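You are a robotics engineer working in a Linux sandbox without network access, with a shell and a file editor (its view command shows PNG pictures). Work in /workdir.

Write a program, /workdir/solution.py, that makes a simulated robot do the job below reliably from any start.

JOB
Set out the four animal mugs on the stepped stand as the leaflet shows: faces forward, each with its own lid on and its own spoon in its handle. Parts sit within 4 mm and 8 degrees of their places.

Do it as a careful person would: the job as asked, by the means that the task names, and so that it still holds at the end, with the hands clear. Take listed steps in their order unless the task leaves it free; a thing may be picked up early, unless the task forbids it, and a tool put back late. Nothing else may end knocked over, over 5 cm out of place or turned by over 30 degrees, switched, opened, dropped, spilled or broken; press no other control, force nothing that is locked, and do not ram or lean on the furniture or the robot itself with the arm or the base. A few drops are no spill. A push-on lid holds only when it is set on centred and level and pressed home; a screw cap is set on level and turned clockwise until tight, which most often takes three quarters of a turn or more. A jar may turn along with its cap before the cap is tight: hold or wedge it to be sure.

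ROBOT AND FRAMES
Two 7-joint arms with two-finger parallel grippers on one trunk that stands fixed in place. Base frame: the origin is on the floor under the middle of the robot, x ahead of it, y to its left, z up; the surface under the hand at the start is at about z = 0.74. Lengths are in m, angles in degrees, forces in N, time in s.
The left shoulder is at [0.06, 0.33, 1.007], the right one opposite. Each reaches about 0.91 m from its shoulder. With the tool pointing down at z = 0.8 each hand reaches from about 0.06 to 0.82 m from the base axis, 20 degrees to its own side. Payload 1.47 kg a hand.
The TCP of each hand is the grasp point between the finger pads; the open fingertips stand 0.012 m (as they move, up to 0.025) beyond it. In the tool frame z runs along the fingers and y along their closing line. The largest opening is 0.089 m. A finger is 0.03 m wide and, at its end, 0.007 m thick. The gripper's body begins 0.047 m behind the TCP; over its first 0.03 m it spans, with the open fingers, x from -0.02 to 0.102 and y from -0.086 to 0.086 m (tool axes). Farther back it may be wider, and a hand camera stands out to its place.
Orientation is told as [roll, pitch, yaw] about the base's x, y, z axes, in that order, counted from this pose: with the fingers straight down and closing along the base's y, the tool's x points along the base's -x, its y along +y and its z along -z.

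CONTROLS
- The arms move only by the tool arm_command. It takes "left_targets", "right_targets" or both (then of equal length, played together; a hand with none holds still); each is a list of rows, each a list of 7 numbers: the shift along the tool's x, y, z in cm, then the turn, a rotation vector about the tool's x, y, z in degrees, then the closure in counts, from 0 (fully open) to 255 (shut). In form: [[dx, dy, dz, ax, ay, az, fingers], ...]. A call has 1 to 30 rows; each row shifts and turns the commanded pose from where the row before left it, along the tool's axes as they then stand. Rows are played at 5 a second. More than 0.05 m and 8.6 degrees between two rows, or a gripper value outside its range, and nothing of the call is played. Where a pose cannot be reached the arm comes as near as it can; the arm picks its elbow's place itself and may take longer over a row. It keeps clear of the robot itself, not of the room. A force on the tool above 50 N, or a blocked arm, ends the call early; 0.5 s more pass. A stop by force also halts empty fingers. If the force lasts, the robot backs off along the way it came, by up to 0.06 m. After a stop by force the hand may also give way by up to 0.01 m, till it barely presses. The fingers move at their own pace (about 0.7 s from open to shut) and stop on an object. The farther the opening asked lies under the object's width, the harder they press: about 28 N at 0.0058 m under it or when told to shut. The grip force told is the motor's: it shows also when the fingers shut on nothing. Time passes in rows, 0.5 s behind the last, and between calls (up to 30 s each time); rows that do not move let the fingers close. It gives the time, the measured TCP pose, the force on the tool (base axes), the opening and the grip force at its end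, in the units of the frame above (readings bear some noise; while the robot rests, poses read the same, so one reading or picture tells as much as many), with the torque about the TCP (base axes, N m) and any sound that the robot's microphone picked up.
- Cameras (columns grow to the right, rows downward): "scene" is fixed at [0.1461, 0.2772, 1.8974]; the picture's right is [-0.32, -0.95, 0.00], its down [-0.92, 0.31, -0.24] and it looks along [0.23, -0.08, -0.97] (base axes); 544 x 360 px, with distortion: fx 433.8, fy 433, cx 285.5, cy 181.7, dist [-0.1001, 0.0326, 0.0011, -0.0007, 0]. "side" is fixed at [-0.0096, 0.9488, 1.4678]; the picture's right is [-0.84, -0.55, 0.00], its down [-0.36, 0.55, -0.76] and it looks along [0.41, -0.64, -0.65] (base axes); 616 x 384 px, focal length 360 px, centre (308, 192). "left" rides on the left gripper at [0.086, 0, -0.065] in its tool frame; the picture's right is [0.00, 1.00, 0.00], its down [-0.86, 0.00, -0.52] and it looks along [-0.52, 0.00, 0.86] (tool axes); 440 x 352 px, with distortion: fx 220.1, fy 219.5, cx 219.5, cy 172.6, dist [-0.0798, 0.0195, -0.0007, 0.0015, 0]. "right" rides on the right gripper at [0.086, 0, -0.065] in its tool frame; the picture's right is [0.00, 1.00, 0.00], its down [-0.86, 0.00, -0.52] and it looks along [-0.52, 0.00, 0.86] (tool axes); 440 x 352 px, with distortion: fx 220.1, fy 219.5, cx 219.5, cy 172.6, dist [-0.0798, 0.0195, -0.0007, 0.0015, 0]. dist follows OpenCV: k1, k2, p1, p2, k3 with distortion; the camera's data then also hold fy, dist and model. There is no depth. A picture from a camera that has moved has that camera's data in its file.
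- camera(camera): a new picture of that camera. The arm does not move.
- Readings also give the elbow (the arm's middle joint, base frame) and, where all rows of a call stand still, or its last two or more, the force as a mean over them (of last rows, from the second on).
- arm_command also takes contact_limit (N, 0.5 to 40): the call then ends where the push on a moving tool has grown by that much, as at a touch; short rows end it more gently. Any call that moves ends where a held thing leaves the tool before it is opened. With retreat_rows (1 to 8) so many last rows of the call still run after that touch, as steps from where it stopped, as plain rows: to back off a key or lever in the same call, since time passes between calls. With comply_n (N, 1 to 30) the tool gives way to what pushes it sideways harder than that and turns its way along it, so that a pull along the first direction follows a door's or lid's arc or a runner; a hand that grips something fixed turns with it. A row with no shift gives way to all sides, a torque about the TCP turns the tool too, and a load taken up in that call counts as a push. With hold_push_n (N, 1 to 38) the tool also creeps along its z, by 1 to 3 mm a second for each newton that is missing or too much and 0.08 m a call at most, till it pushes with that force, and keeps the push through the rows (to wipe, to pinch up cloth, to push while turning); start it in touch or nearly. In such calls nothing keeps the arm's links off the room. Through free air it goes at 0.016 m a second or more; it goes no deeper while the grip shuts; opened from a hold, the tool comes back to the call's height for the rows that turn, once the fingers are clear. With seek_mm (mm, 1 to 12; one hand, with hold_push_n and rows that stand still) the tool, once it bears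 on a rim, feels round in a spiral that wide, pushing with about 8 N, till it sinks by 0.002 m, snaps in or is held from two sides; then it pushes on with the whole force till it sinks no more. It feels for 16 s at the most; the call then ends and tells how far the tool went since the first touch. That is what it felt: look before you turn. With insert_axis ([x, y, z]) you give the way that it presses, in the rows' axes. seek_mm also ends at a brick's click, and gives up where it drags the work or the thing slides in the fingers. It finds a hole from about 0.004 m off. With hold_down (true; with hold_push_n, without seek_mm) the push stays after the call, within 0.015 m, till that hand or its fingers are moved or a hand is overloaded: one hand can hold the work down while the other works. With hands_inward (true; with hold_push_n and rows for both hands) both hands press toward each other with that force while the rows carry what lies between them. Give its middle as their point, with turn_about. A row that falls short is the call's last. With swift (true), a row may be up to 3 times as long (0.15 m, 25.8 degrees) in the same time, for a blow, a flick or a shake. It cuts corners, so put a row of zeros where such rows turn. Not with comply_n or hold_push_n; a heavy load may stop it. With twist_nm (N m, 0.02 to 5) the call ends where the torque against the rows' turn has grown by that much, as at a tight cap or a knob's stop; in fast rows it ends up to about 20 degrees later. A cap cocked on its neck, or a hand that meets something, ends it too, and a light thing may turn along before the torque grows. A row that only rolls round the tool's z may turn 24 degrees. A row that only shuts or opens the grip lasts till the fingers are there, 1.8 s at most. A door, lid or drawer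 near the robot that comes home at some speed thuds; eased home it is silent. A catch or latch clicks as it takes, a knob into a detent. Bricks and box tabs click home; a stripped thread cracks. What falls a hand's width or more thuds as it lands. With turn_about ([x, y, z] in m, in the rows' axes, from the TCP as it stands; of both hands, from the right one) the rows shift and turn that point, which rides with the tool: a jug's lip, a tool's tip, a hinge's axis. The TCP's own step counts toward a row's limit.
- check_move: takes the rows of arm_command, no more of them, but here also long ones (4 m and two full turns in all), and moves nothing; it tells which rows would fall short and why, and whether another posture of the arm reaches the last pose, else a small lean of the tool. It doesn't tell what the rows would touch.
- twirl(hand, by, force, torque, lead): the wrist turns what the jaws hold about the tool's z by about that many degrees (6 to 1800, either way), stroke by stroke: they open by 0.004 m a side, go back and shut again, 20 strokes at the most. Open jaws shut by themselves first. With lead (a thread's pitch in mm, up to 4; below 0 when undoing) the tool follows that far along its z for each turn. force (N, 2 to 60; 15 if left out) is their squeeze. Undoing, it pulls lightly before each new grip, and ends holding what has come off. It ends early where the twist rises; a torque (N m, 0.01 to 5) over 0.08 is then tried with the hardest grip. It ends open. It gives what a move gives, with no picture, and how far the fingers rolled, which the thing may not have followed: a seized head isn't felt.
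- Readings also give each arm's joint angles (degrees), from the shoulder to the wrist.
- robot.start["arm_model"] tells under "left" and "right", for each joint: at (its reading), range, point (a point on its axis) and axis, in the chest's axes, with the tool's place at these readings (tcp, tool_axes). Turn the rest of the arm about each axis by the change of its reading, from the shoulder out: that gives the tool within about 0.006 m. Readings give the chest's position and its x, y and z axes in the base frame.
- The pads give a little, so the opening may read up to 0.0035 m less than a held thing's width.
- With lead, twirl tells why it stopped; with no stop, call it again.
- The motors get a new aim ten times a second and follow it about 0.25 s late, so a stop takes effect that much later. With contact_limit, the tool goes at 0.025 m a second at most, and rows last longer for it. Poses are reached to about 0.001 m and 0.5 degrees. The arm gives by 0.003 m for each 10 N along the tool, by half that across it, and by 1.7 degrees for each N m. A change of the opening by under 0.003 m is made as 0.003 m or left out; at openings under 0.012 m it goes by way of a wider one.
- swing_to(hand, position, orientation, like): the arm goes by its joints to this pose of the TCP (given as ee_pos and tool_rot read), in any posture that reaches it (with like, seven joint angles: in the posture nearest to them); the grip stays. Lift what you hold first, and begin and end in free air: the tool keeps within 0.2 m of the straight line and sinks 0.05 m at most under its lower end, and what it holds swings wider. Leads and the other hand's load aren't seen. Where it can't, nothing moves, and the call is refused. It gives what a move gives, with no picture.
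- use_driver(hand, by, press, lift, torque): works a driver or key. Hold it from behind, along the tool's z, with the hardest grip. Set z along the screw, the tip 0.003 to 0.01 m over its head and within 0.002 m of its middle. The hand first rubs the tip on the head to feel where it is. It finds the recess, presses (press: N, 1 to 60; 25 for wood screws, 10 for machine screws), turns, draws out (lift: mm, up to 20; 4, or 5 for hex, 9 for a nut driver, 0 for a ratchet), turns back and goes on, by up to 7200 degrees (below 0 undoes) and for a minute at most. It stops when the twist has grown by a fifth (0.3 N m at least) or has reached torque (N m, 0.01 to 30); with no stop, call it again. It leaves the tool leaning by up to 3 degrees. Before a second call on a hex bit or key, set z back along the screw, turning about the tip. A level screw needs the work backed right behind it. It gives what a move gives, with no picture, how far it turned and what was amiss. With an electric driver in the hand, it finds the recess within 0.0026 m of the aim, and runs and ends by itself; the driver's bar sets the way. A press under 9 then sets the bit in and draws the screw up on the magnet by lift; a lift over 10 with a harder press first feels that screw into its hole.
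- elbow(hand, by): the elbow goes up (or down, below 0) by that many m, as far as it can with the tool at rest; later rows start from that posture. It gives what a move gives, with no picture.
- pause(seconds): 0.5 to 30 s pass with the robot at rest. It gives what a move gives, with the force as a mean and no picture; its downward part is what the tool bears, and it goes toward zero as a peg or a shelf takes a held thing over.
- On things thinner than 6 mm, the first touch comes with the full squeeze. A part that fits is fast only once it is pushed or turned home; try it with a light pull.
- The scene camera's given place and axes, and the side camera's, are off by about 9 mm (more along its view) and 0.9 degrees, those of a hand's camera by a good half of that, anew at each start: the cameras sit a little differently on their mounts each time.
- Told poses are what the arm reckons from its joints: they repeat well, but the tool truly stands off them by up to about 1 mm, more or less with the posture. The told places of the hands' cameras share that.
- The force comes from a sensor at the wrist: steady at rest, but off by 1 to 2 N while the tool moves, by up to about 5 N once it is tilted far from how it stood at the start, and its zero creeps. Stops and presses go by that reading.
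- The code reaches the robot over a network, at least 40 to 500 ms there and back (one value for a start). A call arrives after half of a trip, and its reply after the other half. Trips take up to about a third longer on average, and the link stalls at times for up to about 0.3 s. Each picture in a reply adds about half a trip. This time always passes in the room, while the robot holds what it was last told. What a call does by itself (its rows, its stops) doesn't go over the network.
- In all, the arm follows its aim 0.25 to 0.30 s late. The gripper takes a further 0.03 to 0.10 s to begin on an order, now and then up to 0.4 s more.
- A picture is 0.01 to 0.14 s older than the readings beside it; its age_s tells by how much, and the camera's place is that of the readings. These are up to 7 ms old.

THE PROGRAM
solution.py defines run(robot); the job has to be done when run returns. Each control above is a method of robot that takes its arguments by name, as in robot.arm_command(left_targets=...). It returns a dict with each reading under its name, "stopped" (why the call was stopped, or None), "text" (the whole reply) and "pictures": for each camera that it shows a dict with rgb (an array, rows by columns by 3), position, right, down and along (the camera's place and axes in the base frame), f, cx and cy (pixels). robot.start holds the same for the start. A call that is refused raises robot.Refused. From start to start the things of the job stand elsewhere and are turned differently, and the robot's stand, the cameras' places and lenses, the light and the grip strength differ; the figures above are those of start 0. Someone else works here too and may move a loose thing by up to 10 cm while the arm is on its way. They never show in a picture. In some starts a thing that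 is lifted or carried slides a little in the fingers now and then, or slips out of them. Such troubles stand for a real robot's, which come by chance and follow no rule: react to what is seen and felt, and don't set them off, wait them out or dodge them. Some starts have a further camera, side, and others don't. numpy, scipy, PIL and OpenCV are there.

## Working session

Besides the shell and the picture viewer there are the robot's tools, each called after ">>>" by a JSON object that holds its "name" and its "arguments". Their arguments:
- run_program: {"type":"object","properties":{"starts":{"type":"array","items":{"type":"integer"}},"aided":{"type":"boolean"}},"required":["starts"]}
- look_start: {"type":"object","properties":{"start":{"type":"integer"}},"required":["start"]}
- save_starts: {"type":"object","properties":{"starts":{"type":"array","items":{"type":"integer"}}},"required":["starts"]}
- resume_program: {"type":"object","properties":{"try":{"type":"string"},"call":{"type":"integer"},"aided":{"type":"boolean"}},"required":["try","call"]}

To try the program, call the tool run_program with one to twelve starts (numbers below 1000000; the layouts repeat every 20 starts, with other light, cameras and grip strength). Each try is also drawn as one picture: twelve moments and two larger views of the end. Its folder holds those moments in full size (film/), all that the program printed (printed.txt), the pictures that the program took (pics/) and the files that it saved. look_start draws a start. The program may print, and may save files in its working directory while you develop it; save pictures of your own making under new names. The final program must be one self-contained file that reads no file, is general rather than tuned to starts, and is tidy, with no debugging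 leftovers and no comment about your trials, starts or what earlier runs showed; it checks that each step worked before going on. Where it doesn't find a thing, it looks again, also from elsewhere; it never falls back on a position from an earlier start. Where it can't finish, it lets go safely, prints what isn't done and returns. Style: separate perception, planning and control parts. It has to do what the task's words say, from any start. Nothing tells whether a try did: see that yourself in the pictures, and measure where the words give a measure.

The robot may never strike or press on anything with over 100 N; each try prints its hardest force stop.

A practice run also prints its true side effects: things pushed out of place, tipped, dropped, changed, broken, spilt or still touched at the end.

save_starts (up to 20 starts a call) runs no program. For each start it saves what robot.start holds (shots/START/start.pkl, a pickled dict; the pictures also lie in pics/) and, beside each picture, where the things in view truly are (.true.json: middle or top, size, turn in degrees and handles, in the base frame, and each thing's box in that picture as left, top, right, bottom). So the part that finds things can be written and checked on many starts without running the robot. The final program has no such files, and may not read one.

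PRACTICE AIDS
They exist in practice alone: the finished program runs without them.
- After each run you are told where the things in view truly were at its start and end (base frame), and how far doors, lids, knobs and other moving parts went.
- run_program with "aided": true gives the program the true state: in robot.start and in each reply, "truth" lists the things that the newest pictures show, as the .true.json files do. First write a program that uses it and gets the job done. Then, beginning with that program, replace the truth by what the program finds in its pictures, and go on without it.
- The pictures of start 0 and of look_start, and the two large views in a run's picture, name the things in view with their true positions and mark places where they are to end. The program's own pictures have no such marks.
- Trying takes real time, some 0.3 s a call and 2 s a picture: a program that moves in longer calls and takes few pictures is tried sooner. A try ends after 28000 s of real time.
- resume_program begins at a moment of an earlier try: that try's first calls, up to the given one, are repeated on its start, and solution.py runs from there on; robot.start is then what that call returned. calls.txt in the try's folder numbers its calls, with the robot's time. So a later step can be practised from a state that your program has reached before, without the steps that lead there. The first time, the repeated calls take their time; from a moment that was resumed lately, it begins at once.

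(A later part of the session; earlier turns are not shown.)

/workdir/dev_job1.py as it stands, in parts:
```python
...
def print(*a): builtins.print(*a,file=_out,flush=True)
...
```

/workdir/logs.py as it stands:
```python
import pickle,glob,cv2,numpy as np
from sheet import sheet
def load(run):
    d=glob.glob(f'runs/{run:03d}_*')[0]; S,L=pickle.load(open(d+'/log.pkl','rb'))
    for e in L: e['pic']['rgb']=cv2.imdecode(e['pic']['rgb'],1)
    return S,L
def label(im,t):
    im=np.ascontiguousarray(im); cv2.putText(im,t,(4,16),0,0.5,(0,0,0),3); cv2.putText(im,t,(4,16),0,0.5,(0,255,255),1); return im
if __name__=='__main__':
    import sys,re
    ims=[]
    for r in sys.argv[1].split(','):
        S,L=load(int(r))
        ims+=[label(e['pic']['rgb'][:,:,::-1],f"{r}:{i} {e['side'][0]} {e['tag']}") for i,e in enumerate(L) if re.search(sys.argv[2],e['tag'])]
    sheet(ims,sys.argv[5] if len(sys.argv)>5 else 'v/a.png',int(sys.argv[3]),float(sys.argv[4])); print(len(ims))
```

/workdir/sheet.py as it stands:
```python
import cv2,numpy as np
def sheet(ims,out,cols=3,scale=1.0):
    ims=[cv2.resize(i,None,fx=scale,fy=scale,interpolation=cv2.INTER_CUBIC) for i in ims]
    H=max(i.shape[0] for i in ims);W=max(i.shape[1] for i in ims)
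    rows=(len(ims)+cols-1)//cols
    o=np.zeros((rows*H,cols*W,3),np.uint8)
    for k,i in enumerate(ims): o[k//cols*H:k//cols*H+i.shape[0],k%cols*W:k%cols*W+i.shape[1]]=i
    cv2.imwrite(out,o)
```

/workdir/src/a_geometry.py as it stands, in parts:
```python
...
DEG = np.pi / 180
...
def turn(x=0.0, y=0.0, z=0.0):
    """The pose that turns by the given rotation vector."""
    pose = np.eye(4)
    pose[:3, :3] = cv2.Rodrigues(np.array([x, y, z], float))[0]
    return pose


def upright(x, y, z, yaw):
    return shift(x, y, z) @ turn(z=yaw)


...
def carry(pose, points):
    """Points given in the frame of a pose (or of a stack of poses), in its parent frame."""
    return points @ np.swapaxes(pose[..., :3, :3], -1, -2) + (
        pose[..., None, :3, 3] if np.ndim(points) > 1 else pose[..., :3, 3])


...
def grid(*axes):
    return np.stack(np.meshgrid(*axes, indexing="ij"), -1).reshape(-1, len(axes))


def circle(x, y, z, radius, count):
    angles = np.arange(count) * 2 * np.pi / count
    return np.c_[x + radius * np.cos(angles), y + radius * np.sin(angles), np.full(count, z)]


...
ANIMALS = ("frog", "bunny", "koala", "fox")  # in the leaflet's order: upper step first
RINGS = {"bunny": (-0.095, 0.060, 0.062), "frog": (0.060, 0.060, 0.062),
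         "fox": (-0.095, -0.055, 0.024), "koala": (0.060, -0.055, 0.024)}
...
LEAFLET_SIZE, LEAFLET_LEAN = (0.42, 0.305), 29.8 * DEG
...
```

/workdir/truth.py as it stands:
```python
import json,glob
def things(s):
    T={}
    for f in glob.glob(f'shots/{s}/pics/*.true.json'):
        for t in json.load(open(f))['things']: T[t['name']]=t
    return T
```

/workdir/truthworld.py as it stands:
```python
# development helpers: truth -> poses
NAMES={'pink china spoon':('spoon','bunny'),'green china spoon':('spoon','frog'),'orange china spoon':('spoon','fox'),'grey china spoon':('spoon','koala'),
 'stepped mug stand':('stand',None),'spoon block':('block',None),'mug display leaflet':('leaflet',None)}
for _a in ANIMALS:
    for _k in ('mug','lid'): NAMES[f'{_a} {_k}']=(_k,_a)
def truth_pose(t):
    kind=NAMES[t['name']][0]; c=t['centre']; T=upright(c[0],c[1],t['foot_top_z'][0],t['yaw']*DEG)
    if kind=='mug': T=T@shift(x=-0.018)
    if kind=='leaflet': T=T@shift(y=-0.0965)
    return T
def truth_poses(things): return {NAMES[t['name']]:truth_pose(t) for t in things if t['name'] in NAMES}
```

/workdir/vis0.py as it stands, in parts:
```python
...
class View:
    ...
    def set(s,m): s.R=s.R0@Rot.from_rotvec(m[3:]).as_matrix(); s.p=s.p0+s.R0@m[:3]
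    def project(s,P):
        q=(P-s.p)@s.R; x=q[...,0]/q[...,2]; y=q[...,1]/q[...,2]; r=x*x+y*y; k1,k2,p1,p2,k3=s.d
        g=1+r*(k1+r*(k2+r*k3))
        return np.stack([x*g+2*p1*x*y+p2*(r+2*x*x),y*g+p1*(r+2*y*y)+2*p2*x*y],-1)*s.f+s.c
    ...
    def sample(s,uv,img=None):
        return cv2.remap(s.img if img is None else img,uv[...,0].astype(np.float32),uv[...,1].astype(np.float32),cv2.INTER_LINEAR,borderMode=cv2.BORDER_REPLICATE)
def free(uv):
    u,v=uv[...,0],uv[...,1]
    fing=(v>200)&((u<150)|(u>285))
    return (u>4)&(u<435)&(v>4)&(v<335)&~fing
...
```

>>> {"name": "run_program", "arguments": {"starts": [101,102,103,104,106,107,108,109,111,113,116,118], "aided": true}}

```text
start 101: the program ran to its end; ended at 592 s after 368 calls; force stops 0; side effects: none; picture: runs/011_start101/film.png
truly, at the start (base frame, m): stepped mug stand middle [0.403, 0.19, 0.773], turned 4.0 degrees; bunny mug middle [0.291, 0.486, 0.776], turned -119.0 degrees; bunny lid middle [0.393, -0.208, 0.762], turned 0.0 degrees; pink china spoon middle [0.488, -0.04, 0.803], turned -93.0 degrees; frog mug middle [0.511, 0.625, 0.776], turned -161.0 degrees; frog lid middle [0.267, -0.025, 0.758], turned -90.0 degrees; green china spoon middle [0.483, -0.144, 0.803], turned -93.0 degrees; fox mug middle [0.547, 0.44, 0.776], turned 109.0 degrees; fox lid middle [0.579, -0.038, 0.758], turned -3.0 degrees; orange china spoon middle [0.485, -0.092, 0.803], turned -93.0 degrees; koala mug middle [0.315, 0.669, 0.776], turned -174.0 degrees; koala lid middle [0.386, -0.018, 0.758], turned -90.0 degrees; grey china spoon middle [0.491, 0.012, 0.803], turned -93.0 degrees; spoon block middle [0.488, -0.066, 0.758], turned -93.0 degrees; mug display leaflet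 middle [0.737, 0.11, 0.873], turned -90.0 degrees
truly, at the end (base frame, m): stepped mug stand middle [0.403, 0.19, 0.773], turned 4.0 degrees; bunny mug middle [0.323, 0.244, 0.838], turned 3.0 degrees; bunny lid middle [0.305, 0.243, 0.889], turned 4.0 degrees; pink china spoon middle [0.37, 0.247, 0.877], turned 4.0 degrees; frog mug middle [0.477, 0.255, 0.838], turned 3.0 degrees; frog lid middle [0.458, 0.253, 0.885], turned 2.0 degrees; green china spoon middle [0.523, 0.257, 0.877], turned 4.0 degrees; fox mug middle [0.33, 0.129, 0.8], turned 4.0 degrees; fox lid middle [0.311, 0.128, 0.847], turned 4.0 degrees; orange china spoon middle [0.376, 0.132, 0.839], turned 5.0 degrees; koala mug middle [0.486, 0.14, 0.8], turned 4.0 degrees; koala lid middle [0.468, 0.138, 0.847], turned 4.0 degrees; grey china spoon middle [0.533, 0.143, 0.839], turned 4.0 degrees; red glass pane middle [0.355, -0.645, 0.794], turned -90.0 degrees; red glass pane middle [0.355, -0.725, 0.794], turned -90.0 degrees; red glass pane middle [0.355, -0.805, 0.794], turned -90.0 degrees
done

start 102: the program ran to its end; ended at 521 s after 383 calls; force stops 0; side effects: none; picture: runs/011_start102/film.png
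truly, at the start (base frame, m): stepped mug stand middle [0.377, 0.2, 0.773], turned -92.0 degrees; bunny mug middle [0.307, 0.455, 0.776], turned -7.0 degrees; bunny lid middle [0.403, -0.236, 0.762], turned -95.0 degrees; pink china spoon middle [0.546, -0.092, 0.803], turned -82.0 degrees; frog mug middle [0.455, 0.688, 0.776], turned -66.0 degrees; frog lid middle [0.28, -0.033, 0.758], turned -92.0 degrees; green china spoon middle [0.56, -0.195, 0.803], turned -82.0 degrees; fox mug middle [0.452, 0.469, 0.776], turned -110.0 degrees; fox lid middle [0.39, -0.125, 0.758], turned -117.0 degrees; orange china spoon middle [0.553, -0.144, 0.803], turned -82.0 degrees; koala mug middle [0.301, 0.628, 0.776], turned 108.0 degrees; koala lid middle [0.581, 0.08, 0.758], turned -161.0 degrees; grey china spoon middle [0.539, -0.041, 0.803], turned -82.0 degrees; spoon block middle [0.551, -0.118, 0.758], turned -82.0 degrees; mug display leaflet middle [0.765, 0.182, 0.873], turned -90.0 degrees
truly, at the end (base frame, m): stepped mug stand middle [0.377, 0.2, 0.773], turned -92.0 degrees; bunny mug middle [0.44, 0.275, 0.838], turned -94.0 degrees; bunny lid middle [0.442, 0.292, 0.889], turned -94.0 degrees; pink china spoon middle [0.436, 0.228, 0.877], turned -93.0 degrees; frog mug middle [0.434, 0.12, 0.838], turned -93.0 degrees; frog lid middle [0.435, 0.138, 0.885], turned -93.0 degrees; green china spoon middle [0.431, 0.074, 0.877], turned -92.0 degrees; fox mug middle [0.325, 0.279, 0.8], turned -93.0 degrees; fox lid middle [0.325, 0.297, 0.847], turned -93.0 degrees; orange china spoon middle [0.322, 0.233, 0.839], turned -92.0 degrees; koala mug middle [0.319, 0.125, 0.8], turned -92.0 degrees; koala lid middle [0.32, 0.143, 0.847], turned -93.0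 degrees; grey china spoon middle [0.317, 0.078, 0.839], turned -92.0 degrees; red glass pane middle [0.355, -0.645, 0.794], turned -90.0 degrees; red glass pane middle [0.355, -0.725, 0.794], turned -90.0 degrees; red glass pane middle [0.355, -0.805, 0.794], turned -90.0 degrees
done

start 103: the program ran to its end; ended at 481 s after 366 calls; force stops 0; side effects: none; picture: runs/011_start103/film.png
truly, at the start (base frame, m): stepped mug stand middle [0.385, 0.16, 0.773], turned -90.0 degrees; bunny mug middle [0.273, 0.386, 0.776], turned -94.0 degrees; bunny lid middle [0.573, 0.027, 0.762], turned -43.0 degrees; pink china spoon middle [0.452, -0.098, 0.803], turned -101.0 degrees; frog mug middle [0.444, 0.543, 0.776], turned -53.0 degrees; frog lid middle [0.323, -0.111, 0.758], turned -35.0 degrees; green china spoon middle [0.432, -0.2, 0.803], turned -101.0 degrees; fox mug middle [0.583, 0.392, 0.776], turned 39.0 degrees; fox lid middle [0.563, -0.089, 0.758], turned -5.0 degrees; orange china spoon middle [0.442, -0.149, 0.803], turned -101.0 degrees; koala mug middle [0.295, 0.539, 0.776], turned 64.0 degrees; koala lid middle [0.298, -0.252, 0.758], turned -117.0 degrees; grey china spoon middle [0.461, -0.047, 0.803], turned -101.0 degrees; spoon block middle [0.448, -0.123, 0.758], turned -101.0 degrees
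truly, at the end (base frame, m): stepped mug stand middle [0.385, 0.16, 0.773], turned -90.0 degrees; bunny mug middle [0.445, 0.237, 0.838], turned -90.0 degrees; bunny lid middle [0.446, 0.255, 0.889], turned -90.0 degrees; pink china spoon middle [0.445, 0.191, 0.877], turned -90.0 degrees; frog mug middle [0.445, 0.084, 0.838], turned -90.0 degrees; frog lid middle [0.446, 0.102, 0.885], turned -90.0 degrees; green china spoon middle [0.445, 0.038, 0.877], turned -90.0 degrees; fox mug middle [0.331, 0.237, 0.8], turned -90.0 degrees; fox lid middle [0.331, 0.254, 0.847], turned -90.0 degrees; orange china spoon middle [0.331, 0.19, 0.839], turned -89.0 degrees; koala mug middle [0.33, 0.083, 0.8], turned -90.0 degrees; koala lid middle [0.329, 0.1, 0.847], turned -91.0 degrees; grey china spoon middle [0.33, 0.036, 0.839], turned -89.0 degrees; red glass pane middle [0.355, -0.695, 0.794], turned -90.0 degrees; red glass pane middle [0.355, -0.775, 0.794], turned -90.0 degrees; pane rack middle [0.405, -0.775, 0.751], turned -90.0 degrees
done

start 104: the program ran to its end; ended at 525 s after 370 calls; force stops 0; side effects: none; picture: runs/011_start104/film.png
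truly, at the start (base frame, m): stepped mug stand middle [0.448, 0.255, 0.773], turned -92.0 degrees; bunny mug middle [0.309, 0.503, 0.776], turned -129.0 degrees; bunny lid middle [0.399, -0.205, 0.762], turned 112.0 degrees; pink china spoon middle [0.516, -0.041, 0.803], turned -73.0 degrees; frog mug middle [0.508, 0.65, 0.776], turned -57.0 degrees; frog lid middle [0.252, 0.006, 0.758], turned -94.0 degrees; green china spoon middle [0.546, -0.14, 0.803], turned -73.0 degrees; fox mug middle [0.497, 0.498, 0.776], turned 7.0 degrees; fox lid middle [0.266, -0.13, 0.758], turned -172.0 degrees; orange china spoon middle [0.531, -0.091, 0.803], turned -73.0 degrees; koala mug middle [0.293, 0.694, 0.776], turned -75.0 degrees; koala lid middle [0.373, 0.004, 0.758], turned -76.0 degrees; grey china spoon middle [0.501, 0.009, 0.803], turned -73.0 degrees; mug display leaflet middle [0.732, 0.279, 0.873], turned -84.0 degrees; spoon block middle [0.525, -0.065, 0.758], turned -73.0 degrees
truly, at the end (base frame, m): stepped mug stand middle [0.448, 0.255, 0.773], turned -92.0 degrees; bunny mug middle [0.511, 0.33, 0.838], turned -92.0 degrees; bunny lid middle [0.512, 0.348, 0.889], turned -92.0 degrees; pink china spoon middle [0.509, 0.284, 0.877], turned -92.0 degrees; frog mug middle [0.505, 0.175, 0.838], turned -93.0 degrees; frog lid middle [0.506, 0.193, 0.885], turned -92.0 degrees; green china spoon middle [0.503, 0.129, 0.877], turned -92.0 degrees; fox mug middle [0.397, 0.333, 0.8], turned -92.0 degrees; fox lid middle [0.398, 0.351, 0.847], turned -93.0 degrees; orange china spoon middle [0.394, 0.287, 0.839], turned -92.0 degrees; koala mug middle [0.389, 0.18, 0.8], turned -94.0 degrees; koala lid middle [0.391, 0.197, 0.847], turned -95.0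 degrees; grey china spoon middle [0.386, 0.134, 0.839], turned -94.0 degrees; red glass pane middle [0.355, -0.675, 0.794], turned -90.0 degrees; red glass pane middle [0.355, -0.595, 0.794], turned -90.0 degrees; red glass pane middle [0.355, -0.755, 0.794], turned -90.0 degrees
done

start 106: the program ran to its end; ended at 536 s after 365 calls; force stops 0; side effects: none; picture: runs/011_start106/film.png
truly, at the start (base frame, m): stepped mug stand middle [0.562, 0.244, 0.773], turned -11.0 degrees; bunny mug middle [0.381, 0.515, 0.776], turned -110.0 degrees; bunny lid middle [0.497, -0.113, 0.762], turned -130.0 degrees; pink china spoon middle [0.649, -0.028, 0.803], turned -99.0 degrees; frog mug middle [0.656, 0.609, 0.776], turned -148.0 degrees; frog lid middle [0.371, 0.031, 0.758], turned -89.0 degrees; green china spoon middle [0.633, -0.13, 0.803], turned -99.0 degrees; fox mug middle [0.529, 0.547, 0.776], turned -85.0 degrees; fox lid middle [0.376, -0.085, 0.758], turned -69.0 degrees; orange china spoon middle [0.641, -0.079, 0.803], turned -99.0 degrees; koala mug middle [0.444, 0.713, 0.776], turned -36.0 degrees; koala lid middle [0.541, 0.024, 0.758], turned -98.0 degrees; grey china spoon middle [0.658, 0.024, 0.803], turned -99.0 degrees; spoon block middle [0.647, -0.054, 0.758], turned -99.0 degrees
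truly, at the end (base frame, m): stepped mug stand middle [0.562, 0.244, 0.773], turned -11.0 degrees; bunny mug middle [0.499, 0.317, 0.838], turned -13.0 degrees; bunny lid middle [0.482, 0.32, 0.889], turned -12.0 degrees; pink china spoon middle [0.545, 0.307, 0.877], turned -11.0 degrees; frog mug middle [0.65, 0.288, 0.838], turned -12.0 degrees; frog lid middle [0.632, 0.292, 0.885], turned -12.0 degrees; green china spoon middle [0.696, 0.278, 0.877], turned -11.0 degrees; fox mug middle [0.476, 0.204, 0.8], turned -12.0 degrees; fox lid middle [0.459, 0.206, 0.847], turned -12.0 degrees; orange china spoon middle [0.521, 0.194, 0.839], turned -11.0 degrees; koala mug middle [0.629, 0.175, 0.8], turned -12.0 degrees; koala lid middle [0.612, 0.178, 0.847], turned -12.0 degrees; grey china spoon middle [0.674, 0.165, 0.839], turned -11.0 degrees; red glass pane middle [0.455, -0.675, 0.794], turned -90.0 degrees; red glass pane middle [0.455, -0.595, 0.794], turned -90.0 degrees; red glass pane middle [0.455, -0.755, 0.794], turned -90.0 degrees
done

start 107: the program ran to its end; ended at 499 s after 370 calls; force stops 0; side effects: none; picture: runs/011_start107/film.png
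truly, at the start (base frame, m): stepped mug stand middle [0.435, 0.26, 0.773], turned -90.0 degrees; bunny mug middle [0.379, 0.482, 0.776], turned -179.0 degrees; bunny lid middle [0.437, -0.074, 0.762], turned -92.0 degrees; pink china spoon middle [0.55, -0.018, 0.803], turned -77.0 degrees; frog mug middle [0.556, 0.621, 0.776], turned 83.0 degrees; frog lid middle [0.328, 0.014, 0.758], turned -4.0 degrees; green china spoon middle [0.574, -0.119, 0.803], turned -77.0 degrees; fox mug middle [0.552, 0.486, 0.776], turned -23.0 degrees; fox lid middle [0.331, -0.107, 0.758], turned 164.0 degrees; orange china spoon middle [0.562, -0.069, 0.803], turned -77.0 degrees; koala mug middle [0.392, 0.649, 0.776], turned 159.0 degrees; koala lid middle [0.443, 0.029, 0.758], turned -79.0 degrees; grey china spoon middle [0.538, 0.032, 0.803], turned -77.0 degrees; spoon block middle [0.557, -0.043, 0.758], turned -77.0 degrees; mug display leaflet middle [0.778, 0.2, 0.873], turned -92.0 degrees
truly, at the end (base frame, m): stepped mug stand middle [0.435, 0.26, 0.773], turned -90.0 degrees; bunny mug middle [0.495, 0.337, 0.838], turned -91.0 degrees; bunny lid middle [0.495, 0.356, 0.889], turned -90.0 degrees; pink china spoon middle [0.494, 0.291, 0.877], turned -90.0 degrees; frog mug middle [0.494, 0.182, 0.838], turned -91.0 degrees; frog lid middle [0.494, 0.199, 0.885], turned -91.0 degrees; green china spoon middle [0.493, 0.135, 0.877], turned -90.0 degrees; fox mug middle [0.38, 0.338, 0.8], turned -90.0 degrees; fox lid middle [0.38, 0.356, 0.847], turned -91.0 degrees; orange china spoon middle [0.379, 0.292, 0.839], turned -90.0 degrees; koala mug middle [0.38, 0.183, 0.8], turned -90.0 degrees; koala lid middle [0.38, 0.201, 0.847], turned -90.0 degrees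; grey china spoon middle [0.38, 0.137, 0.839], turned -89.0 degrees; red glass pane middle [0.405, -0.675, 0.794], turned -90.0 degrees; red glass pane middle [0.405, -0.595, 0.794], turned -90.0 degrees; red glass pane middle [0.405, -0.755, 0.794], turned -90.0 degrees
done

start 108: the program ran to its end; ended at 631 s after 369 calls; force stops 0; side effects: none; picture: runs/011_start108/film.png
truly, at the start (base frame, m): stepped mug stand middle [0.407, 0.249, 0.773], turned 88.0 degrees; bunny mug middle [0.475, 0.523, 0.776], turned -118.0 degrees; bunny lid middle [0.47, -0.03, 0.762], turned -126.0 degrees; pink china spoon middle [0.576, 0.031, 0.803], turned -89.0 degrees; frog mug middle [0.539, 0.672, 0.776], turned 27.0 degrees; frog lid middle [0.307, 0.016, 0.758], turned -88.0 degrees; green china spoon middle [0.577, -0.073, 0.803], turned -89.0 degrees; fox mug middle [0.622, 0.42, 0.776], turned -105.0 degrees; fox lid middle [0.509, -0.24, 0.758], turned -90.0 degrees; orange china spoon middle [0.577, -0.021, 0.803], turned -89.0 degrees; koala mug middle [0.351, 0.629, 0.776], turned -82.0 degrees; koala lid middle [0.618, 0.248, 0.758], turned 78.0 degrees; grey china spoon middle [0.576, 0.083, 0.803], turned -89.0 degrees; spoon block middle [0.578, 0.005, 0.758], turned -89.0 degrees
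truly, at the end (base frame, m): stepped mug stand middle [0.407, 0.249, 0.773], turned 88.0 degrees; bunny mug middle [0.345, 0.175, 0.838], turned 87.0 degrees; bunny lid middle [0.345, 0.156, 0.889], turned 87.0 degrees; pink china spoon middle [0.348, 0.221, 0.877], turned 88.0 degrees; frog mug middle [0.35, 0.329, 0.838], turned 87.0 degrees; frog lid middle [0.35, 0.311, 0.885], turned 87.0 degrees; green china spoon middle [0.353, 0.376, 0.877], turned 88.0 degrees; fox mug middle [0.46, 0.17, 0.8], turned 87.0 degrees; fox lid middle [0.459, 0.152, 0.847], turned 86.0 degrees; orange china spoon middle [0.463, 0.216, 0.839], turned 88.0 degrees; koala mug middle [0.466, 0.325, 0.8], turned 86.0 degrees; koala lid middle [0.466, 0.308, 0.847], turned 87.0 degrees; grey china spoon middle [0.469, 0.372, 0.839], turned 88.0 degrees; red glass pane middle [0.405, -0.675, 0.794], turned -90.0 degrees; red glass pane middle [0.405, -0.595, 0.794], turned -90.0 degrees; red glass pane middle [0.405, -0.755, 0.794], turned -90.0 degrees
done

start 109: the program ran to its end; ended at 622 s after 371 calls; force stops 0; side effects: none; picture: runs/011_start109/film.png
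truly, at the start (base frame, m): stepped mug stand middle [0.491, 0.306, 0.773], turned -174.0 degrees; bunny mug middle [0.267, 0.376, 0.776], turned 83.0 degrees; bunny lid middle [0.424, -0.072, 0.762], turned -75.0 degrees; pink china spoon middle [0.557, 0.065, 0.803], turned -109.0 degrees; frog mug middle [0.497, 0.694, 0.776], turned 166.0 degrees; frog lid middle [0.278, 0.08, 0.758], turned -93.0 degrees; green china spoon middle [0.523, -0.034, 0.803], turned -109.0 degrees; fox mug middle [0.562, 0.535, 0.776], turned 134.0 degrees; fox lid middle [0.314, -0.055, 0.758], turned -178.0 degrees; orange china spoon middle [0.54, 0.015, 0.803], turned -109.0 degrees; koala mug middle [0.31, 0.653, 0.776], turned -109.0 degrees; koala lid middle [0.396, 0.045, 0.758], turned -83.0 degrees; grey china spoon middle [0.574, 0.114, 0.803], turned -109.0 degrees; spoon block middle [0.55, 0.039, 0.758], turned -109.0 degrees; mug display leaflet middle [0.778, 0.302, 0.873], turned -91.0 degrees
truly, at the end (base frame, m): stepped mug stand middle [0.491, 0.306, 0.773], turned -174.0 degrees; bunny mug middle [0.574, 0.255, 0.838], turned -175.0 degrees; bunny lid middle [0.593, 0.257, 0.889], turned -175.0 degrees; pink china spoon middle [0.529, 0.252, 0.877], turned -174.0 degrees; frog mug middle [0.42, 0.238, 0.838], turned -175.0 degrees; frog lid middle [0.438, 0.24, 0.885], turned -175.0 degrees; green china spoon middle [0.375, 0.234, 0.877], turned -174.0 degrees; fox mug middle [0.563, 0.369, 0.8], turned -175.0 degrees; fox lid middle [0.581, 0.371, 0.847], turned -176.0 degrees; orange china spoon middle [0.516, 0.365, 0.839], turned -174.0 degrees; koala mug middle [0.408, 0.352, 0.8], turned -175.0 degrees; koala lid middle [0.425, 0.354, 0.847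], turned -176.0 degrees; grey china spoon middle [0.361, 0.348, 0.839], turned -174.0 degrees; red glass pane middle [0.355, -0.625, 0.794], turned -90.0 degrees; red glass pane middle [0.355, -0.705, 0.794], turned -90.0 degrees; red glass pane middle [0.355, -0.545, 0.794], turned -90.0 degrees
done

start 111: the program ran to its end; ended at 518 s after 386 calls; force stops 0; side effects: none; picture: runs/011_start111/film.png
truly, at the start (base frame, m): stepped mug stand middle [0.413, 0.151, 0.773], turned -90.0 degrees; bunny mug middle [0.308, 0.437, 0.776], turned -112.0 degrees; bunny lid middle [0.316, -0.305, 0.762], turned 146.0 degrees; pink china spoon middle [0.506, -0.134, 0.803], turned -89.0 degrees; frog mug middle [0.513, 0.52, 0.776], turned -176.0 degrees; frog lid middle [0.268, -0.066, 0.758], turned -88.0 degrees; green china spoon middle [0.507, -0.238, 0.803], turned -89.0 degrees; fox mug middle [0.415, 0.4, 0.776], turned -91.0 degrees; fox lid middle [0.298, -0.182, 0.758], turned -85.0 degrees; orange china spoon middle [0.507, -0.186, 0.803], turned -89.0 degrees; koala mug middle [0.335, 0.588, 0.776], turned -159.0 degrees; koala lid middle [0.416, -0.114, 0.758], turned -87.0 degrees; grey china spoon middle [0.505, -0.082, 0.803], turned -89.0 degrees; spoon block middle [0.508, -0.16, 0.758], turned -89.0 degrees; mug display leaflet middle [0.684, 0.182, 0.873], turned -100.0 degrees
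truly, at the end (base frame, m): stepped mug stand middle [0.413, 0.151, 0.773], turned -90.0 degrees; bunny mug middle [0.473, 0.228, 0.838], turned -91.0 degrees; bunny lid middle [0.474, 0.246, 0.889], turned -91.0 degrees; pink china spoon middle [0.473, 0.182, 0.877], turned -90.0 degrees; frog mug middle [0.473, 0.074, 0.838], turned -91.0 degrees; frog lid middle [0.473, 0.092, 0.885], turned -91.0 degrees; green china spoon middle [0.472, 0.028, 0.877], turned -90.0 degrees; fox mug middle [0.358, 0.228, 0.8], turned -90.0 degrees; fox lid middle [0.358, 0.245, 0.847], turned -90.0 degrees; orange china spoon middle [0.358, 0.182, 0.839], turned -90.0 degrees; koala mug middle [0.359, 0.073, 0.8], turned -90.0 degrees; koala lid middle [0.359, 0.091, 0.847], turned -89.0 degrees; grey china spoon middle [0.359, 0.027, 0.839], turned -89.0 degrees; red glass pane middle [0.355, -0.695, 0.794], turned -90.0 degrees; red glass pane middle [0.355, -0.775, 0.794], turned -90.0 degrees; teal glass pane middle [0.455, -0.695, 0.794], turned -90.0 degrees
done

start 113: the program ran to its end; ended at 556 s after 392 calls; force stops 0; side effects: none; picture: runs/011_start113/film.png
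truly, at the start (base frame, m): stepped mug stand middle [0.461, 0.162, 0.773], turned 5.0 degrees; bunny mug middle [0.382, 0.485, 0.776], turned -103.0 degrees; bunny lid middle [0.432, -0.278, 0.762], turned -4.0 degrees; pink china spoon middle [0.57, -0.121, 0.803], turned -97.0 degrees; frog mug middle [0.533, 0.581, 0.776], turned 126.0 degrees; frog lid middle [0.317, -0.037, 0.758], turned -89.0 degrees; green china spoon middle [0.557, -0.224, 0.803], turned -97.0 degrees; fox mug middle [0.532, 0.421, 0.776], turned 88.0 degrees; fox lid middle [0.38, -0.165, 0.758], turned -86.0 degrees; orange china spoon middle [0.564, -0.173, 0.803], turned -97.0 degrees; koala mug middle [0.386, 0.662, 0.776], turned 132.0 degrees; koala lid middle [0.449, -0.058, 0.758], turned 108.0 degrees; grey china spoon middle [0.576, -0.07, 0.803], turned -97.0 degrees; spoon block middle [0.568, -0.147, 0.758], turned -97.0 degrees; mug display leaflet middle [0.783, 0.127, 0.873], turned -102.0 degrees
truly, at the end (base frame, m): stepped mug stand middle [0.461, 0.162, 0.773], turned 5.0 degrees; bunny mug middle [0.38, 0.215, 0.838], turned 5.0 degrees; bunny lid middle [0.363, 0.214, 0.889], turned 6.0 degrees; pink china spoon middle [0.427, 0.219, 0.877], turned 6.0 degrees; frog mug middle [0.531, 0.228, 0.838], turned 4.0 degrees; frog lid middle [0.514, 0.227, 0.885], turned 4.0 degrees; green china spoon middle [0.578, 0.231, 0.877], turned 5.0 degrees; fox mug middle [0.389, 0.1, 0.8], turned 5.0 degrees; fox lid middle [0.37, 0.098, 0.847], turned 4.0 degrees; orange china spoon middle [0.436, 0.103, 0.839], turned 5.0 degrees; koala mug middle [0.544, 0.114, 0.8], turned 5.0 degrees; koala lid middle [0.527, 0.112, 0.847], turned 5.0 degrees; grey china spoon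 middle [0.59, 0.118, 0.839], turned 6.0 degrees; red glass pane middle [0.405, -0.695, 0.794], turned -90.0 degrees; teal glass pane middle [0.505, -0.695, 0.794], turned -90.0 degrees
done

start 116: the program ran to its end; ended at 613 s after 355 calls; force stops 0; side effects: none; picture: runs/011_start116/film.png
truly, at the start (base frame, m): stepped mug stand middle [0.401, 0.299, 0.773], turned -80.0 degrees; bunny mug middle [0.608, 0.572, 0.776], turned -175.0 degrees; bunny lid middle [0.446, -0.076, 0.762], turned -76.0 degrees; pink china spoon middle [0.609, 0.099, 0.803], turned -100.0 degrees; frog mug middle [0.515, 0.735, 0.776], turned 31.0 degrees; frog lid middle [0.408, 0.058, 0.758], turned -10.0 degrees; green china spoon middle [0.591, -0.003, 0.803], turned -100.0 degrees; fox mug middle [0.634, 0.359, 0.776], turned -18.0 degrees; fox lid middle [0.32, -0.094, 0.758], turned -79.0 degrees; orange china spoon middle [0.6, 0.048, 0.803], turned -100.0 degrees; koala mug middle [0.384, 0.581, 0.776], turned 151.0 degrees; koala lid middle [0.432, -0.203, 0.758], turned 18.0 degrees; grey china spoon middle [0.618, 0.15, 0.803], turned -100.0 degrees; spoon block middle [0.606, 0.073, 0.758], turned -100.0 degrees
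truly, at the end (base frame, m): stepped mug stand middle [0.401, 0.299, 0.773], turned -80.0 degrees; bunny mug middle [0.446, 0.386, 0.838], turned -80.0 degrees; bunny lid middle [0.443, 0.404, 0.889], turned -80.0 degrees; pink china spoon middle [0.453, 0.34, 0.877], turned -80.0 degrees; frog mug middle [0.474, 0.232, 0.838], turned -81.0 degrees; frog lid middle [0.47, 0.249, 0.885], turned -81.0 degrees; green china spoon middle [0.481, 0.186, 0.877], turned -80.0 degrees; fox mug middle [0.333, 0.366, 0.8], turned -81.0 degrees; fox lid middle [0.329, 0.384, 0.847], turned -81.0 degrees; orange china spoon middle [0.34, 0.321, 0.839], turned -80.0 degrees; koala mug middle [0.361, 0.212, 0.8], turned -80.0 degrees; koala lid middle [0.358, 0.23, 0.847], turned -81.0 degrees; grey china spoon middle [0.369, 0.167, 0.839], turned -80.0 degrees; red glass pane middle [0.405, -0.675, 0.794], turned -90.0 degrees; red glass pane middle [0.405, -0.595, 0.794], turned -90.0 degrees; teal glass pane middle [0.505, -0.595, 0.794], turned -90.0 degrees
done

start 118: the program ran to its end; ended at 593 s after 375 calls; force stops 0; side effects: none; picture: runs/011_start118/film.png
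truly, at the start (base frame, m): stepped mug stand middle [0.38, 0.202, 0.773], turned -87.0 degrees; bunny mug middle [0.316, 0.457, 0.776], turned -99.0 degrees; bunny lid middle [0.577, 0.252, 0.762], turned -3.0 degrees; pink china spoon middle [0.449, -0.058, 0.803], turned -78.0 degrees; frog mug middle [0.53, 0.625, 0.776], turned -155.0 degrees; frog lid middle [0.282, -0.245, 0.758], turned 52.0 degrees; green china spoon middle [0.471, -0.16, 0.803], turned -78.0 degrees; fox mug middle [0.452, 0.473, 0.776], turned -146.0 degrees; fox lid middle [0.572, -0.167, 0.758], turned 112.0 degrees; orange china spoon middle [0.46, -0.109, 0.803], turned -78.0 degrees; koala mug middle [0.305, 0.658, 0.776], turned 121.0 degrees; koala lid middle [0.307, -0.058, 0.758], turned 67.0 degrees; grey china spoon middle [0.438, -0.007, 0.803], turned -78.0 degrees; spoon block middle [0.456, -0.083, 0.758], turned -78.0 degrees; mug display leaflet middle [0.758, 0.202, 0.873], turned -95.0 degrees
truly, at the end (base frame, m): stepped mug stand middle [0.38, 0.202, 0.773], turned -87.0 degrees; bunny mug middle [0.437, 0.282, 0.838], turned -86.0 degrees; bunny lid middle [0.435, 0.3, 0.889], turned -86.0 degrees; pink china spoon middle [0.439, 0.236, 0.877], turned -87.0 degrees; frog mug middle [0.444, 0.128, 0.838], turned -88.0 degrees; frog lid middle [0.442, 0.146, 0.885], turned -88.0 degrees; green china spoon middle [0.446, 0.082, 0.877], turned -87.0 degrees; fox mug middle [0.322, 0.276, 0.8], turned -86.0 degrees; fox lid middle [0.321, 0.295, 0.847], turned -86.0 degrees; orange china spoon middle [0.324, 0.23, 0.839], turned -86.0 degrees; koala mug middle [0.329, 0.121, 0.8], turned -87.0 degrees; koala lid middle [0.329, 0.139, 0.847], turned -88.0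 degrees; grey china spoon middle [0.331, 0.075, 0.839], turned -87.0 degrees; red glass pane middle [0.355, -0.645, 0.794], turned -90.0 degrees; red glass pane middle [0.355, -0.725, 0.794], turned -90.0 degrees; red glass pane middle [0.355, -0.805, 0.794], turned -90.0 degrees
done
```

```bash
cd /workdir && python3 anom.py 11 | cut -c1-200
```

```text
== runs/011_start101
  koala_lid left [  0.   0. 180.] 0.0 | hover slid [-0.8 -0.5  0.8] tilt 0 yaw 3
  bunny_spoon right [ 0. -6.  0.] 1.0 | down slid [ 0.4 -0.6 -3.1] tilt 1 yaw 0
== runs/011_start102
== runs/011_start103
  frog_mug left [  0.   0. 180.] 0.0 | hover slid [-0.2  0.  10.1] tilt 3 yaw 0
  frog_mug left [  0.   0. 180.] 0.0 | over slid [ 0.6 -0.3 -0.1] tilt 3 yaw 0
  frog_mug left [  0.   0. 180.] 0.0 | down slid [-0.3  0.7  0.2] tilt 3 yaw 0
  frog_mug left [  0.   0. 180.] 0.0 |   down True 8.3 n75 t105.3 w0.0725 F[ 0.1 -0.2 -1.9] tilt3 inhand[-0.   0.3 70.3] err[ 0.  0. -2.] yaw0
  koala_mug left [  0.   0. 130.] 0.8 | hover slid [-0.8 -0.3  5.3] tilt 2 yaw 1
  frog_lid left [  0.   0. 180.] 0.0 | hover slid [ 0.8 -0.2  1.8] tilt 0 yaw 3
  fox_lid left [  0.   0. 180.] 0.0 | hover slid [ 0.3 -0.6  1.8] tilt 1 yaw -4
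== runs/011_start104
== runs/011_start106
== runs/011_start107
== runs/011_start108
  bunny_mug left [  0.   0. 180.] 0.0 | MOVED before [-58.1 -17.4   0. ] 4.0
== runs/011_start109
  frog_mug left [   0.    0. -170.] 0.2 | MOVED during False [ 83.7 -31.9   0. ] -3.0
  koala_lid left [0. 0. 0.] 0.0 | hover slid [ 0.7 -0.9  3.3] tilt 0 yaw -2
  frog_spoon left [0. 0. 0.] 0.7 | hover slid [ 0.  -1.4 -3.5] tilt 0 yaw 0
== runs/011_start111
  bunny_mug left [  0.  12. 180.] 1.1 | MOVED before [ -9.3 -51.8   0. ] -6.000000000000014
  fox_lid left [  0.   0. 180.] 0.0 | view fox_lid_study the left hand fell short of its pose [ 391.3 -173.8  864. ]
  fox_lid left [  0.   0. 180.] 0.0 | view fox_lid_study the left hand fell short of its pose [ 389.5 -202.3  864. ]
== runs/011_start113
  frog_mug left [  0.   0. 180.] 0.0 | STOP 66 frog_mug_at stopped in row 5 (left hand): the held thing left the tool; the commanded pose is now the measured one
  frog_mug left [  0.   0. 180.] 0.0 | SETBACK the left hand was stopped: stopped in row 5 (left hand): the held thing left the tool; the commanded pose is now the measured one
  lost n68 t102.1 w0.0 F[0.1 0.  0.5] tilt0 inhand[-10.8  -3.7 100.6]
  frog_mug left [  0.   0. 180.] 0.0 | hover slid [-0.9 -0.5  6.8] tilt 3 yaw 0
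  frog_mug left [  0.   0. 180.] 0.0 | over slid [ 0.4 -0.3  0.3] tilt 3 yaw 0
  frog_mug left [  0.   0. 180.] 0.0 | down slid [0.3 0.2 0.2] tilt 3 yaw 0
  koala_lid left [0. 0. 0.] 0.0 | hover slid [0.3 0.  2.9] tilt 0 yaw -5
  fox_lid left [  0.   0. 180.] 0.0 | hover slid [0.1 0.6 3.9] tilt 0 yaw 4
  frog_spoon left [  0.  24. 180.] 3.1 | lift slid [ 0.4 -0.2 -2.8] tilt 1 yaw 0
  bunny_spoon right [ 0. -6.  0.] 1.2 | hover slid [ 0.  -0.2 -3.6] tilt 1 yaw 0
== runs/011_start116
== runs/011_start118
```

```bash
cd /workdir && cat > data.py <<'E'
import pickle,glob,cv2,numpy as np,re
from sheet import sheet
from logs import label
def exe(*fs):
    import __main__
    for f in fs: exec(compile(open(f).read(),f,'exec'),__main__.__dict__)
DIRS=sorted(glob.glob('runs/009_*')+glob.glob('runs/01[01]_*'))
def load(d,pat='.'):
    S,L=pickle.load(open(d+'/log.pkl','rb'))
    for i,e in enumerate(L): e['i']=i
    L=[e for e in L if re.search(pat,e['tag'])]
    for e in L: e['pic']['rgb']=cv2.imdecode(e['pic']['rgb'],1)
    return S,L
def sn(d): return int(d.split('start')[1])
np.set_printoptions(precision=2,suppress=True,linewidth=200)
E
cat > t1.py <<'E'
from data import *
exe('src/a_geometry.py','truthworld.py')
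from vis0 import View,free
from truth import things
rng=np.random.default_rng(0)
im=np.full((1000,1400,3),255,np.uint8)
cols={'frog':(0,160,0),'bunny':(200,100,255),'fox':(0,120,255),'koala':(90,90,90),'stand':(0,220,220),'leaflet':(255,120,0),'wood':(30,70,120)}
for d in DIRS:
    S,L=load(d,'survey|calib'); P=truth_poses(things(sn(d)%20).values())
    for side in('left','right'):
        sam={k:[] for k in cols}; woods=[]
        for e in L:
            if e['side']!=side: continue
            v=View(e['pic']); img=np.log(cv2.GaussianBlur(v.img,(0,0),1.0)+4)
            def get(pts):
                uv=v.project(pts); ok=free(uv)&(((pts-v.p)@v.R)[:,2]>0.1)&(np.abs(((pts-v.p)@v.R)[:,:2]).max(1)<1.1*((pts-v.p)@v.R)[:,2])
                c=v.sample(uv[:,None],img)[ok,0]; return np.c_[c[:,0]-c[:,1],c[:,1]-c[:,2],c.mean(1)]
            w=get(grid(np.arange(0.3,0.7,0.02),np.arange(-0.3,0.7,0.02),[0.74])); w=w[(w[:,0]>0.15)&(w[:,1]>0.2)]
            w=np.median(w,0); woods.append(w)
            sam['wood'].append(get(grid(np.arange(0.3,0.7,0.1),np.arange(-0.3,0.7,0.1),[0.74]))-w)
            for a in ANIMALS: sam[a].append(get(carry(P['lid',a],circle(0,0,0.016,0.022,10)))-w)
            sam['stand'].append(get(carry(P['stand',None],np.array([[x,y,z] for x,y,z in RINGS.values()])))-w)
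            if ('leaflet',None) in P: sam['leaflet'].append(get(carry(P['leaflet',None]@turn(x=-LEAFLET_LEAN),grid(np.linspace(-.19,.19,4),[0],[0.02,0.15,0.28])))-w)
        print(sn(d),side[0],'wood',np.median(woods,0),np.std(woods,0),' '.join(f"{k[:3]}{np.median(np.vstack(s),0)}" for k,s in sam.items() if k!='wood' and s and len(np.vstack(s))))
        for k,s in sam.items():
            if s:
                for a,b,_ in np.vstack(s)[::2]: cv2.circle(im,(int(700+a*700),int(620-b*500)),1,cols[k],-1)
cv2.imwrite('v/a.png',im)
E
python3 t1.py | cut -c1-200 | awk 'NR%2==1'
```

```text
0 l wood [0.2922 0.4417 4.5729] [0.0117 0.025  0.0424] fro[-0.5415  0.2218  0.1205] bun[ 0.0755 -0.3064  0.319 ] fox[0.3099 0.3179 0.1077] koa[-0.2674 -0.3545  0.3009] sta[-0.2004 -0.2214  0.732 ] lea
10 l wood [0.2749 0.3879 4.6764] [0.0148 0.0255 0.0906] fro[-0.5149  0.2462  0.1011] bun[ 0.0576 -0.3042  0.448 ] fox[0.2808 0.2683 0.0699] koa[-0.2433 -0.3414  0.2906] sta[-0.2171 -0.2215  0.6621]
12 l wood [0.3171 0.3932 4.5699] [0.009  0.0195 0.053 ] fro[-0.5572  0.2201  0.1228] bun[ 0.0838 -0.3106  0.4166] fox[0.2952 0.2781 0.123 ] koa[-0.2827 -0.3713  0.3616] sta[-0.2122 -0.2226  0.7433] le
15 l wood [0.3474 0.4171 4.5368] [0.0085 0.023  0.0585] fro[-0.5155  0.2763  0.0475] bun[ 0.05   -0.2626  0.245 ] fox[ 0.3614  0.3726 -0.1104] koa[-0.247  -0.3136  0.23  ] sta[-0.175  -0.1781  0.6665]
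5 l wood [0.3122 0.4115 4.6054] [0.008  0.0211 0.0776] fro[-0.5372  0.2642  0.0162] bun[ 0.0642 -0.2749  0.4343] fox[ 0.3405  0.3631 -0.0336] koa[-0.2629 -0.3377  0.2747] sta[-0.1881 -0.1995  0.6674]
101 l wood [0.2481 0.4177 4.4604] [0.0093 0.022  0.0504] fro[-0.5399  0.2271  0.1246] bun[ 0.079  -0.3247  0.5535] fox[0.3113 0.3056 0.1455] koa[-0.274  -0.3691  0.3577] sta[-0.1973 -0.2154  0.7545] l
102 l wood [0.2946 0.4237 4.5141] [0.0113 0.024  0.0467] fro[-0.542   0.2167  0.1022] bun[ 0.0501 -0.3068  0.4252] fox[0.3086 0.293  0.07  ] koa[-0.2666 -0.3518  0.2842] sta[-0.1945 -0.2126  0.7184] l
103 l wood [0.316  0.4264 4.4768] [0.0093 0.0231 0.0503] fro[-0.5632  0.2435  0.1362] bun[ 0.0811 -0.3103  0.4708] fox[0.3276 0.3194 0.0722] koa[-0.2566 -0.3596  0.2896] sta[-0.1988 -0.2199  0.7588] l
104 l wood [0.2756 0.4016 4.5765] [0.0098 0.0237 0.0528] fro[-0.5444  0.2416  0.1168] bun[ 0.0566 -0.3074  0.4228] fox[0.2987 0.238  0.0508] koa[-0.2765 -0.3717  0.3463] sta[-0.2014 -0.2139  0.7477] l
106 l wood [0.3205 0.408  4.4157] [0.0101 0.0234 0.056 ] fro[-0.5321  0.2328  0.1455] bun[ 0.0907 -0.3042  0.4628] fox[0.3053 0.3002 0.07  ] koa[-0.2621 -0.3428  0.2894] sta[-0.1869 -0.202   0.7341] l
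107 l wood [0.2851 0.392  4.6802] [0.0078 0.0179 0.0663] fro[-0.5429  0.2457  0.1413] bun[ 0.0742 -0.3105  0.4853] fox[0.3193 0.3499 0.1048] koa[-0.2664 -0.3487  0.3154] sta[-0.1974 -0.2015  0.7187] l
108 l wood [0.3006 0.4527 4.4115] [0.0097 0.0242 0.0767] fro[-0.5445  0.2434  0.0831] bun[ 0.0911 -0.3139  0.4771] fox[0.2818 0.227  0.1315] koa[-0.2659 -0.3537  0.2564] sta[-0.1913 -0.2144  0.7248] l
109 l wood [0.3107 0.4399 4.4951] [0.0104 0.0255 0.0589] fro[-0.5253  0.1935  0.1236] bun[ 0.0643 -0.3139  0.4628] fox[0.3056 0.2759 0.06  ] koa[-0.2666 -0.3668  0.2986] sta[-0.1917 -0.2156  0.7089] l
111 l wood [0.322  0.4534 4.3765] [0.0106 0.0245 0.0653] fro[-0.5495  0.2319  0.1507] bun[ 0.0826 -0.3049  0.3212] fox[0.3163 0.3199 0.0713] koa[-0.2742 -0.3799  0.3911] sta[-0.201  -0.2246  0.7733] l
113 l wood [0.3195 0.3789 4.5208] [0.0095 0.0197 0.0371] fro[-0.5442  0.1916  0.1756] bun[ 0.0753 -0.3041  0.4656] fox[0.3072 0.2753 0.1659] koa[-0.2756 -0.3673  0.3572] sta[-0.2004 -0.2115  0.7541] l
116 l wood [0.2811 0.3908 4.5193] [0.0076 0.0203 0.057 ] fro[-0.5441  0.2462  0.0735] bun[ 0.0644 -0.3109  0.5029] fox[0.3037 0.2858 0.1066] koa[-0.2678 -0.3524  0.3689] sta[-0.2017 -0.211   0.701 ] l
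118 l wood [0.3562 0.4217 4.59  ] [0.0094 0.0212 0.0684] fro[-0.525   0.214   0.1133] bun[ 0.0768 -0.3119  0.4286] fox[0.3036 0.314  0.1105] koa[-0.2828 -0.3887  0.3196] sta[-0.2119 -0.2202  0.7036]
```

View /workdir/v/a.png

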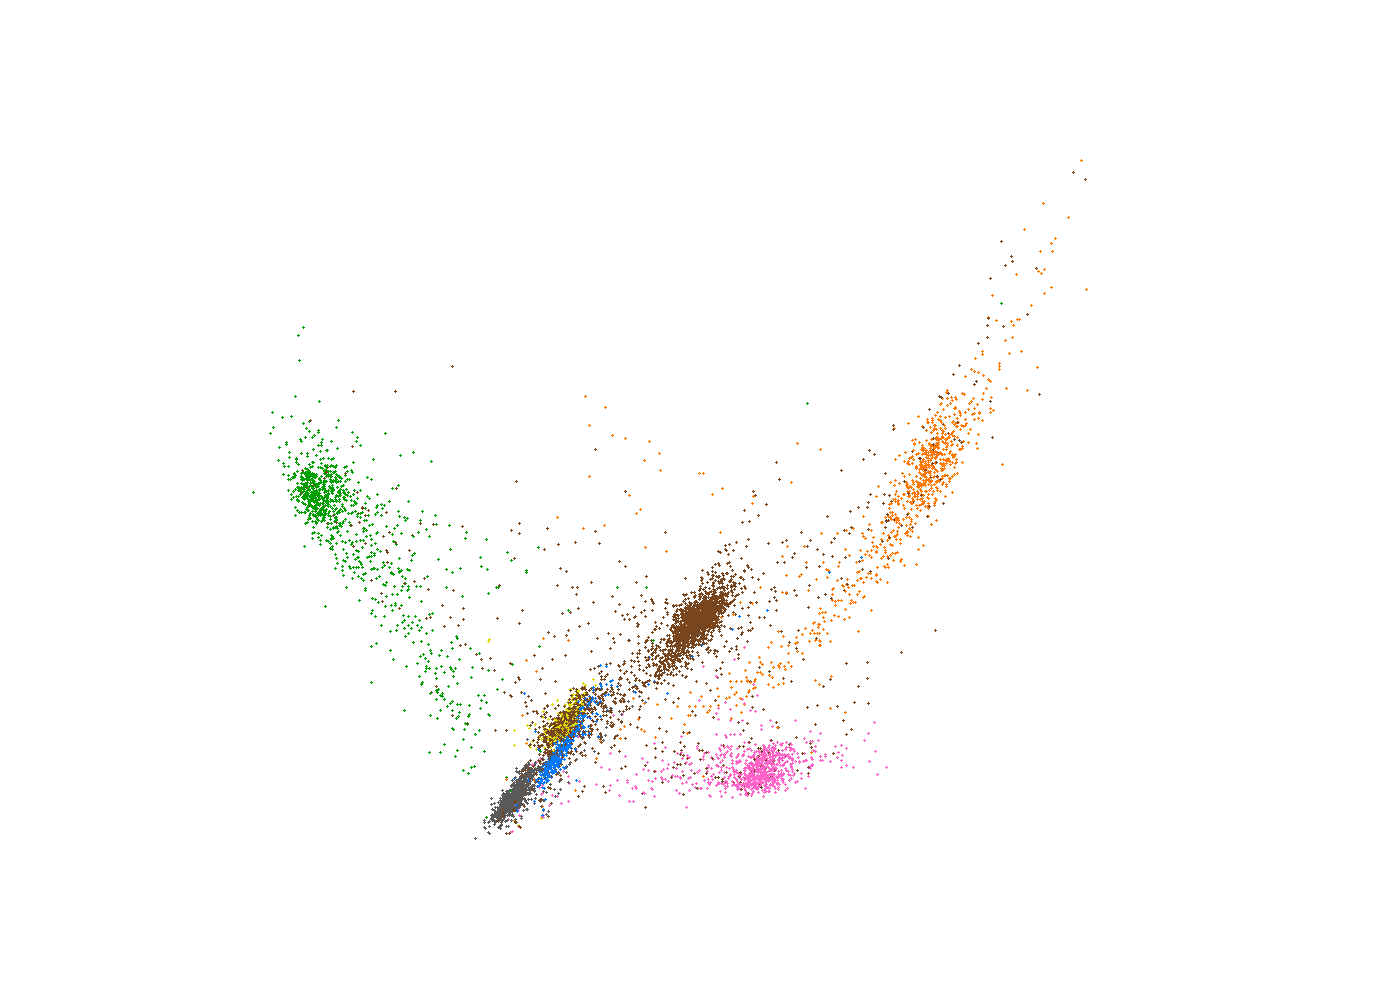

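```bash
cd /workdir && cat > t1.py <<'E'
from data import *
exe('src/a_geometry.py','truthworld.py')
from vis0 import View
m=np.load('mount0.npy')
S,L=load('runs/009_start0')
def rect(e,T,X,Z,mount,res=0.00025):
    v=View(e['pic']); v.set(mount)
    x,z=np.meshgrid(np.arange(*X,res),np.arange(Z[1],Z[0],-res)); G=carry(T,np.stack([x,0*x,z],-1).reshape(-1,3)).reshape(*x.shape,3)
    uv=v.project(G).astype(np.float32); im=cv2.remap(v.rgb,uv[...,0],uv[...,1],cv2.INTER_CUBIC)[:,:,::-1]
    im=np.ascontiguousarray((im*1.25).clip(0,255).astype(np.uint8))
    for a in np.arange(np.ceil(X[0]*100)/100,X[1],0.01):
        for b in np.arange(np.ceil(Z[0]*100)/100,Z[1],0.01): cv2.circle(im,(int(round((a-X[0])/res)),int(round((Z[1]-b)/res))),1,(255,255,0),-1)
    return im
ims=[]
e=L[83]; ims.append(rect(e,upright(0.4885,-0.09,0.748,-90*DEG),(-0.11,0.11),(-0.02,0.12),m[:6]))
e=L[75]; ims.append(rect(e,upright(0.4885,-0.09,0.748,-90*DEG),(-0.11,0.11),(-0.02,0.12),m[:6]))
e=L[112]; ims.append(rect(e,truth_pose(e['truth']['koala mug']),(-0.11,0.11),(-0.01,0.135),m[:6]))
S2,L2=load('runs/010_start12','bunny_lid_study'); e=L2[1]; ims.append(rect(e,truth_pose(e['truth']['frog mug']),(-0.11,0.11),(-0.01,0.135),np.zeros(6)))
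sheet(ims,'v/a.png',2)
E
python3 t1.py
```

```text
(no output)
```

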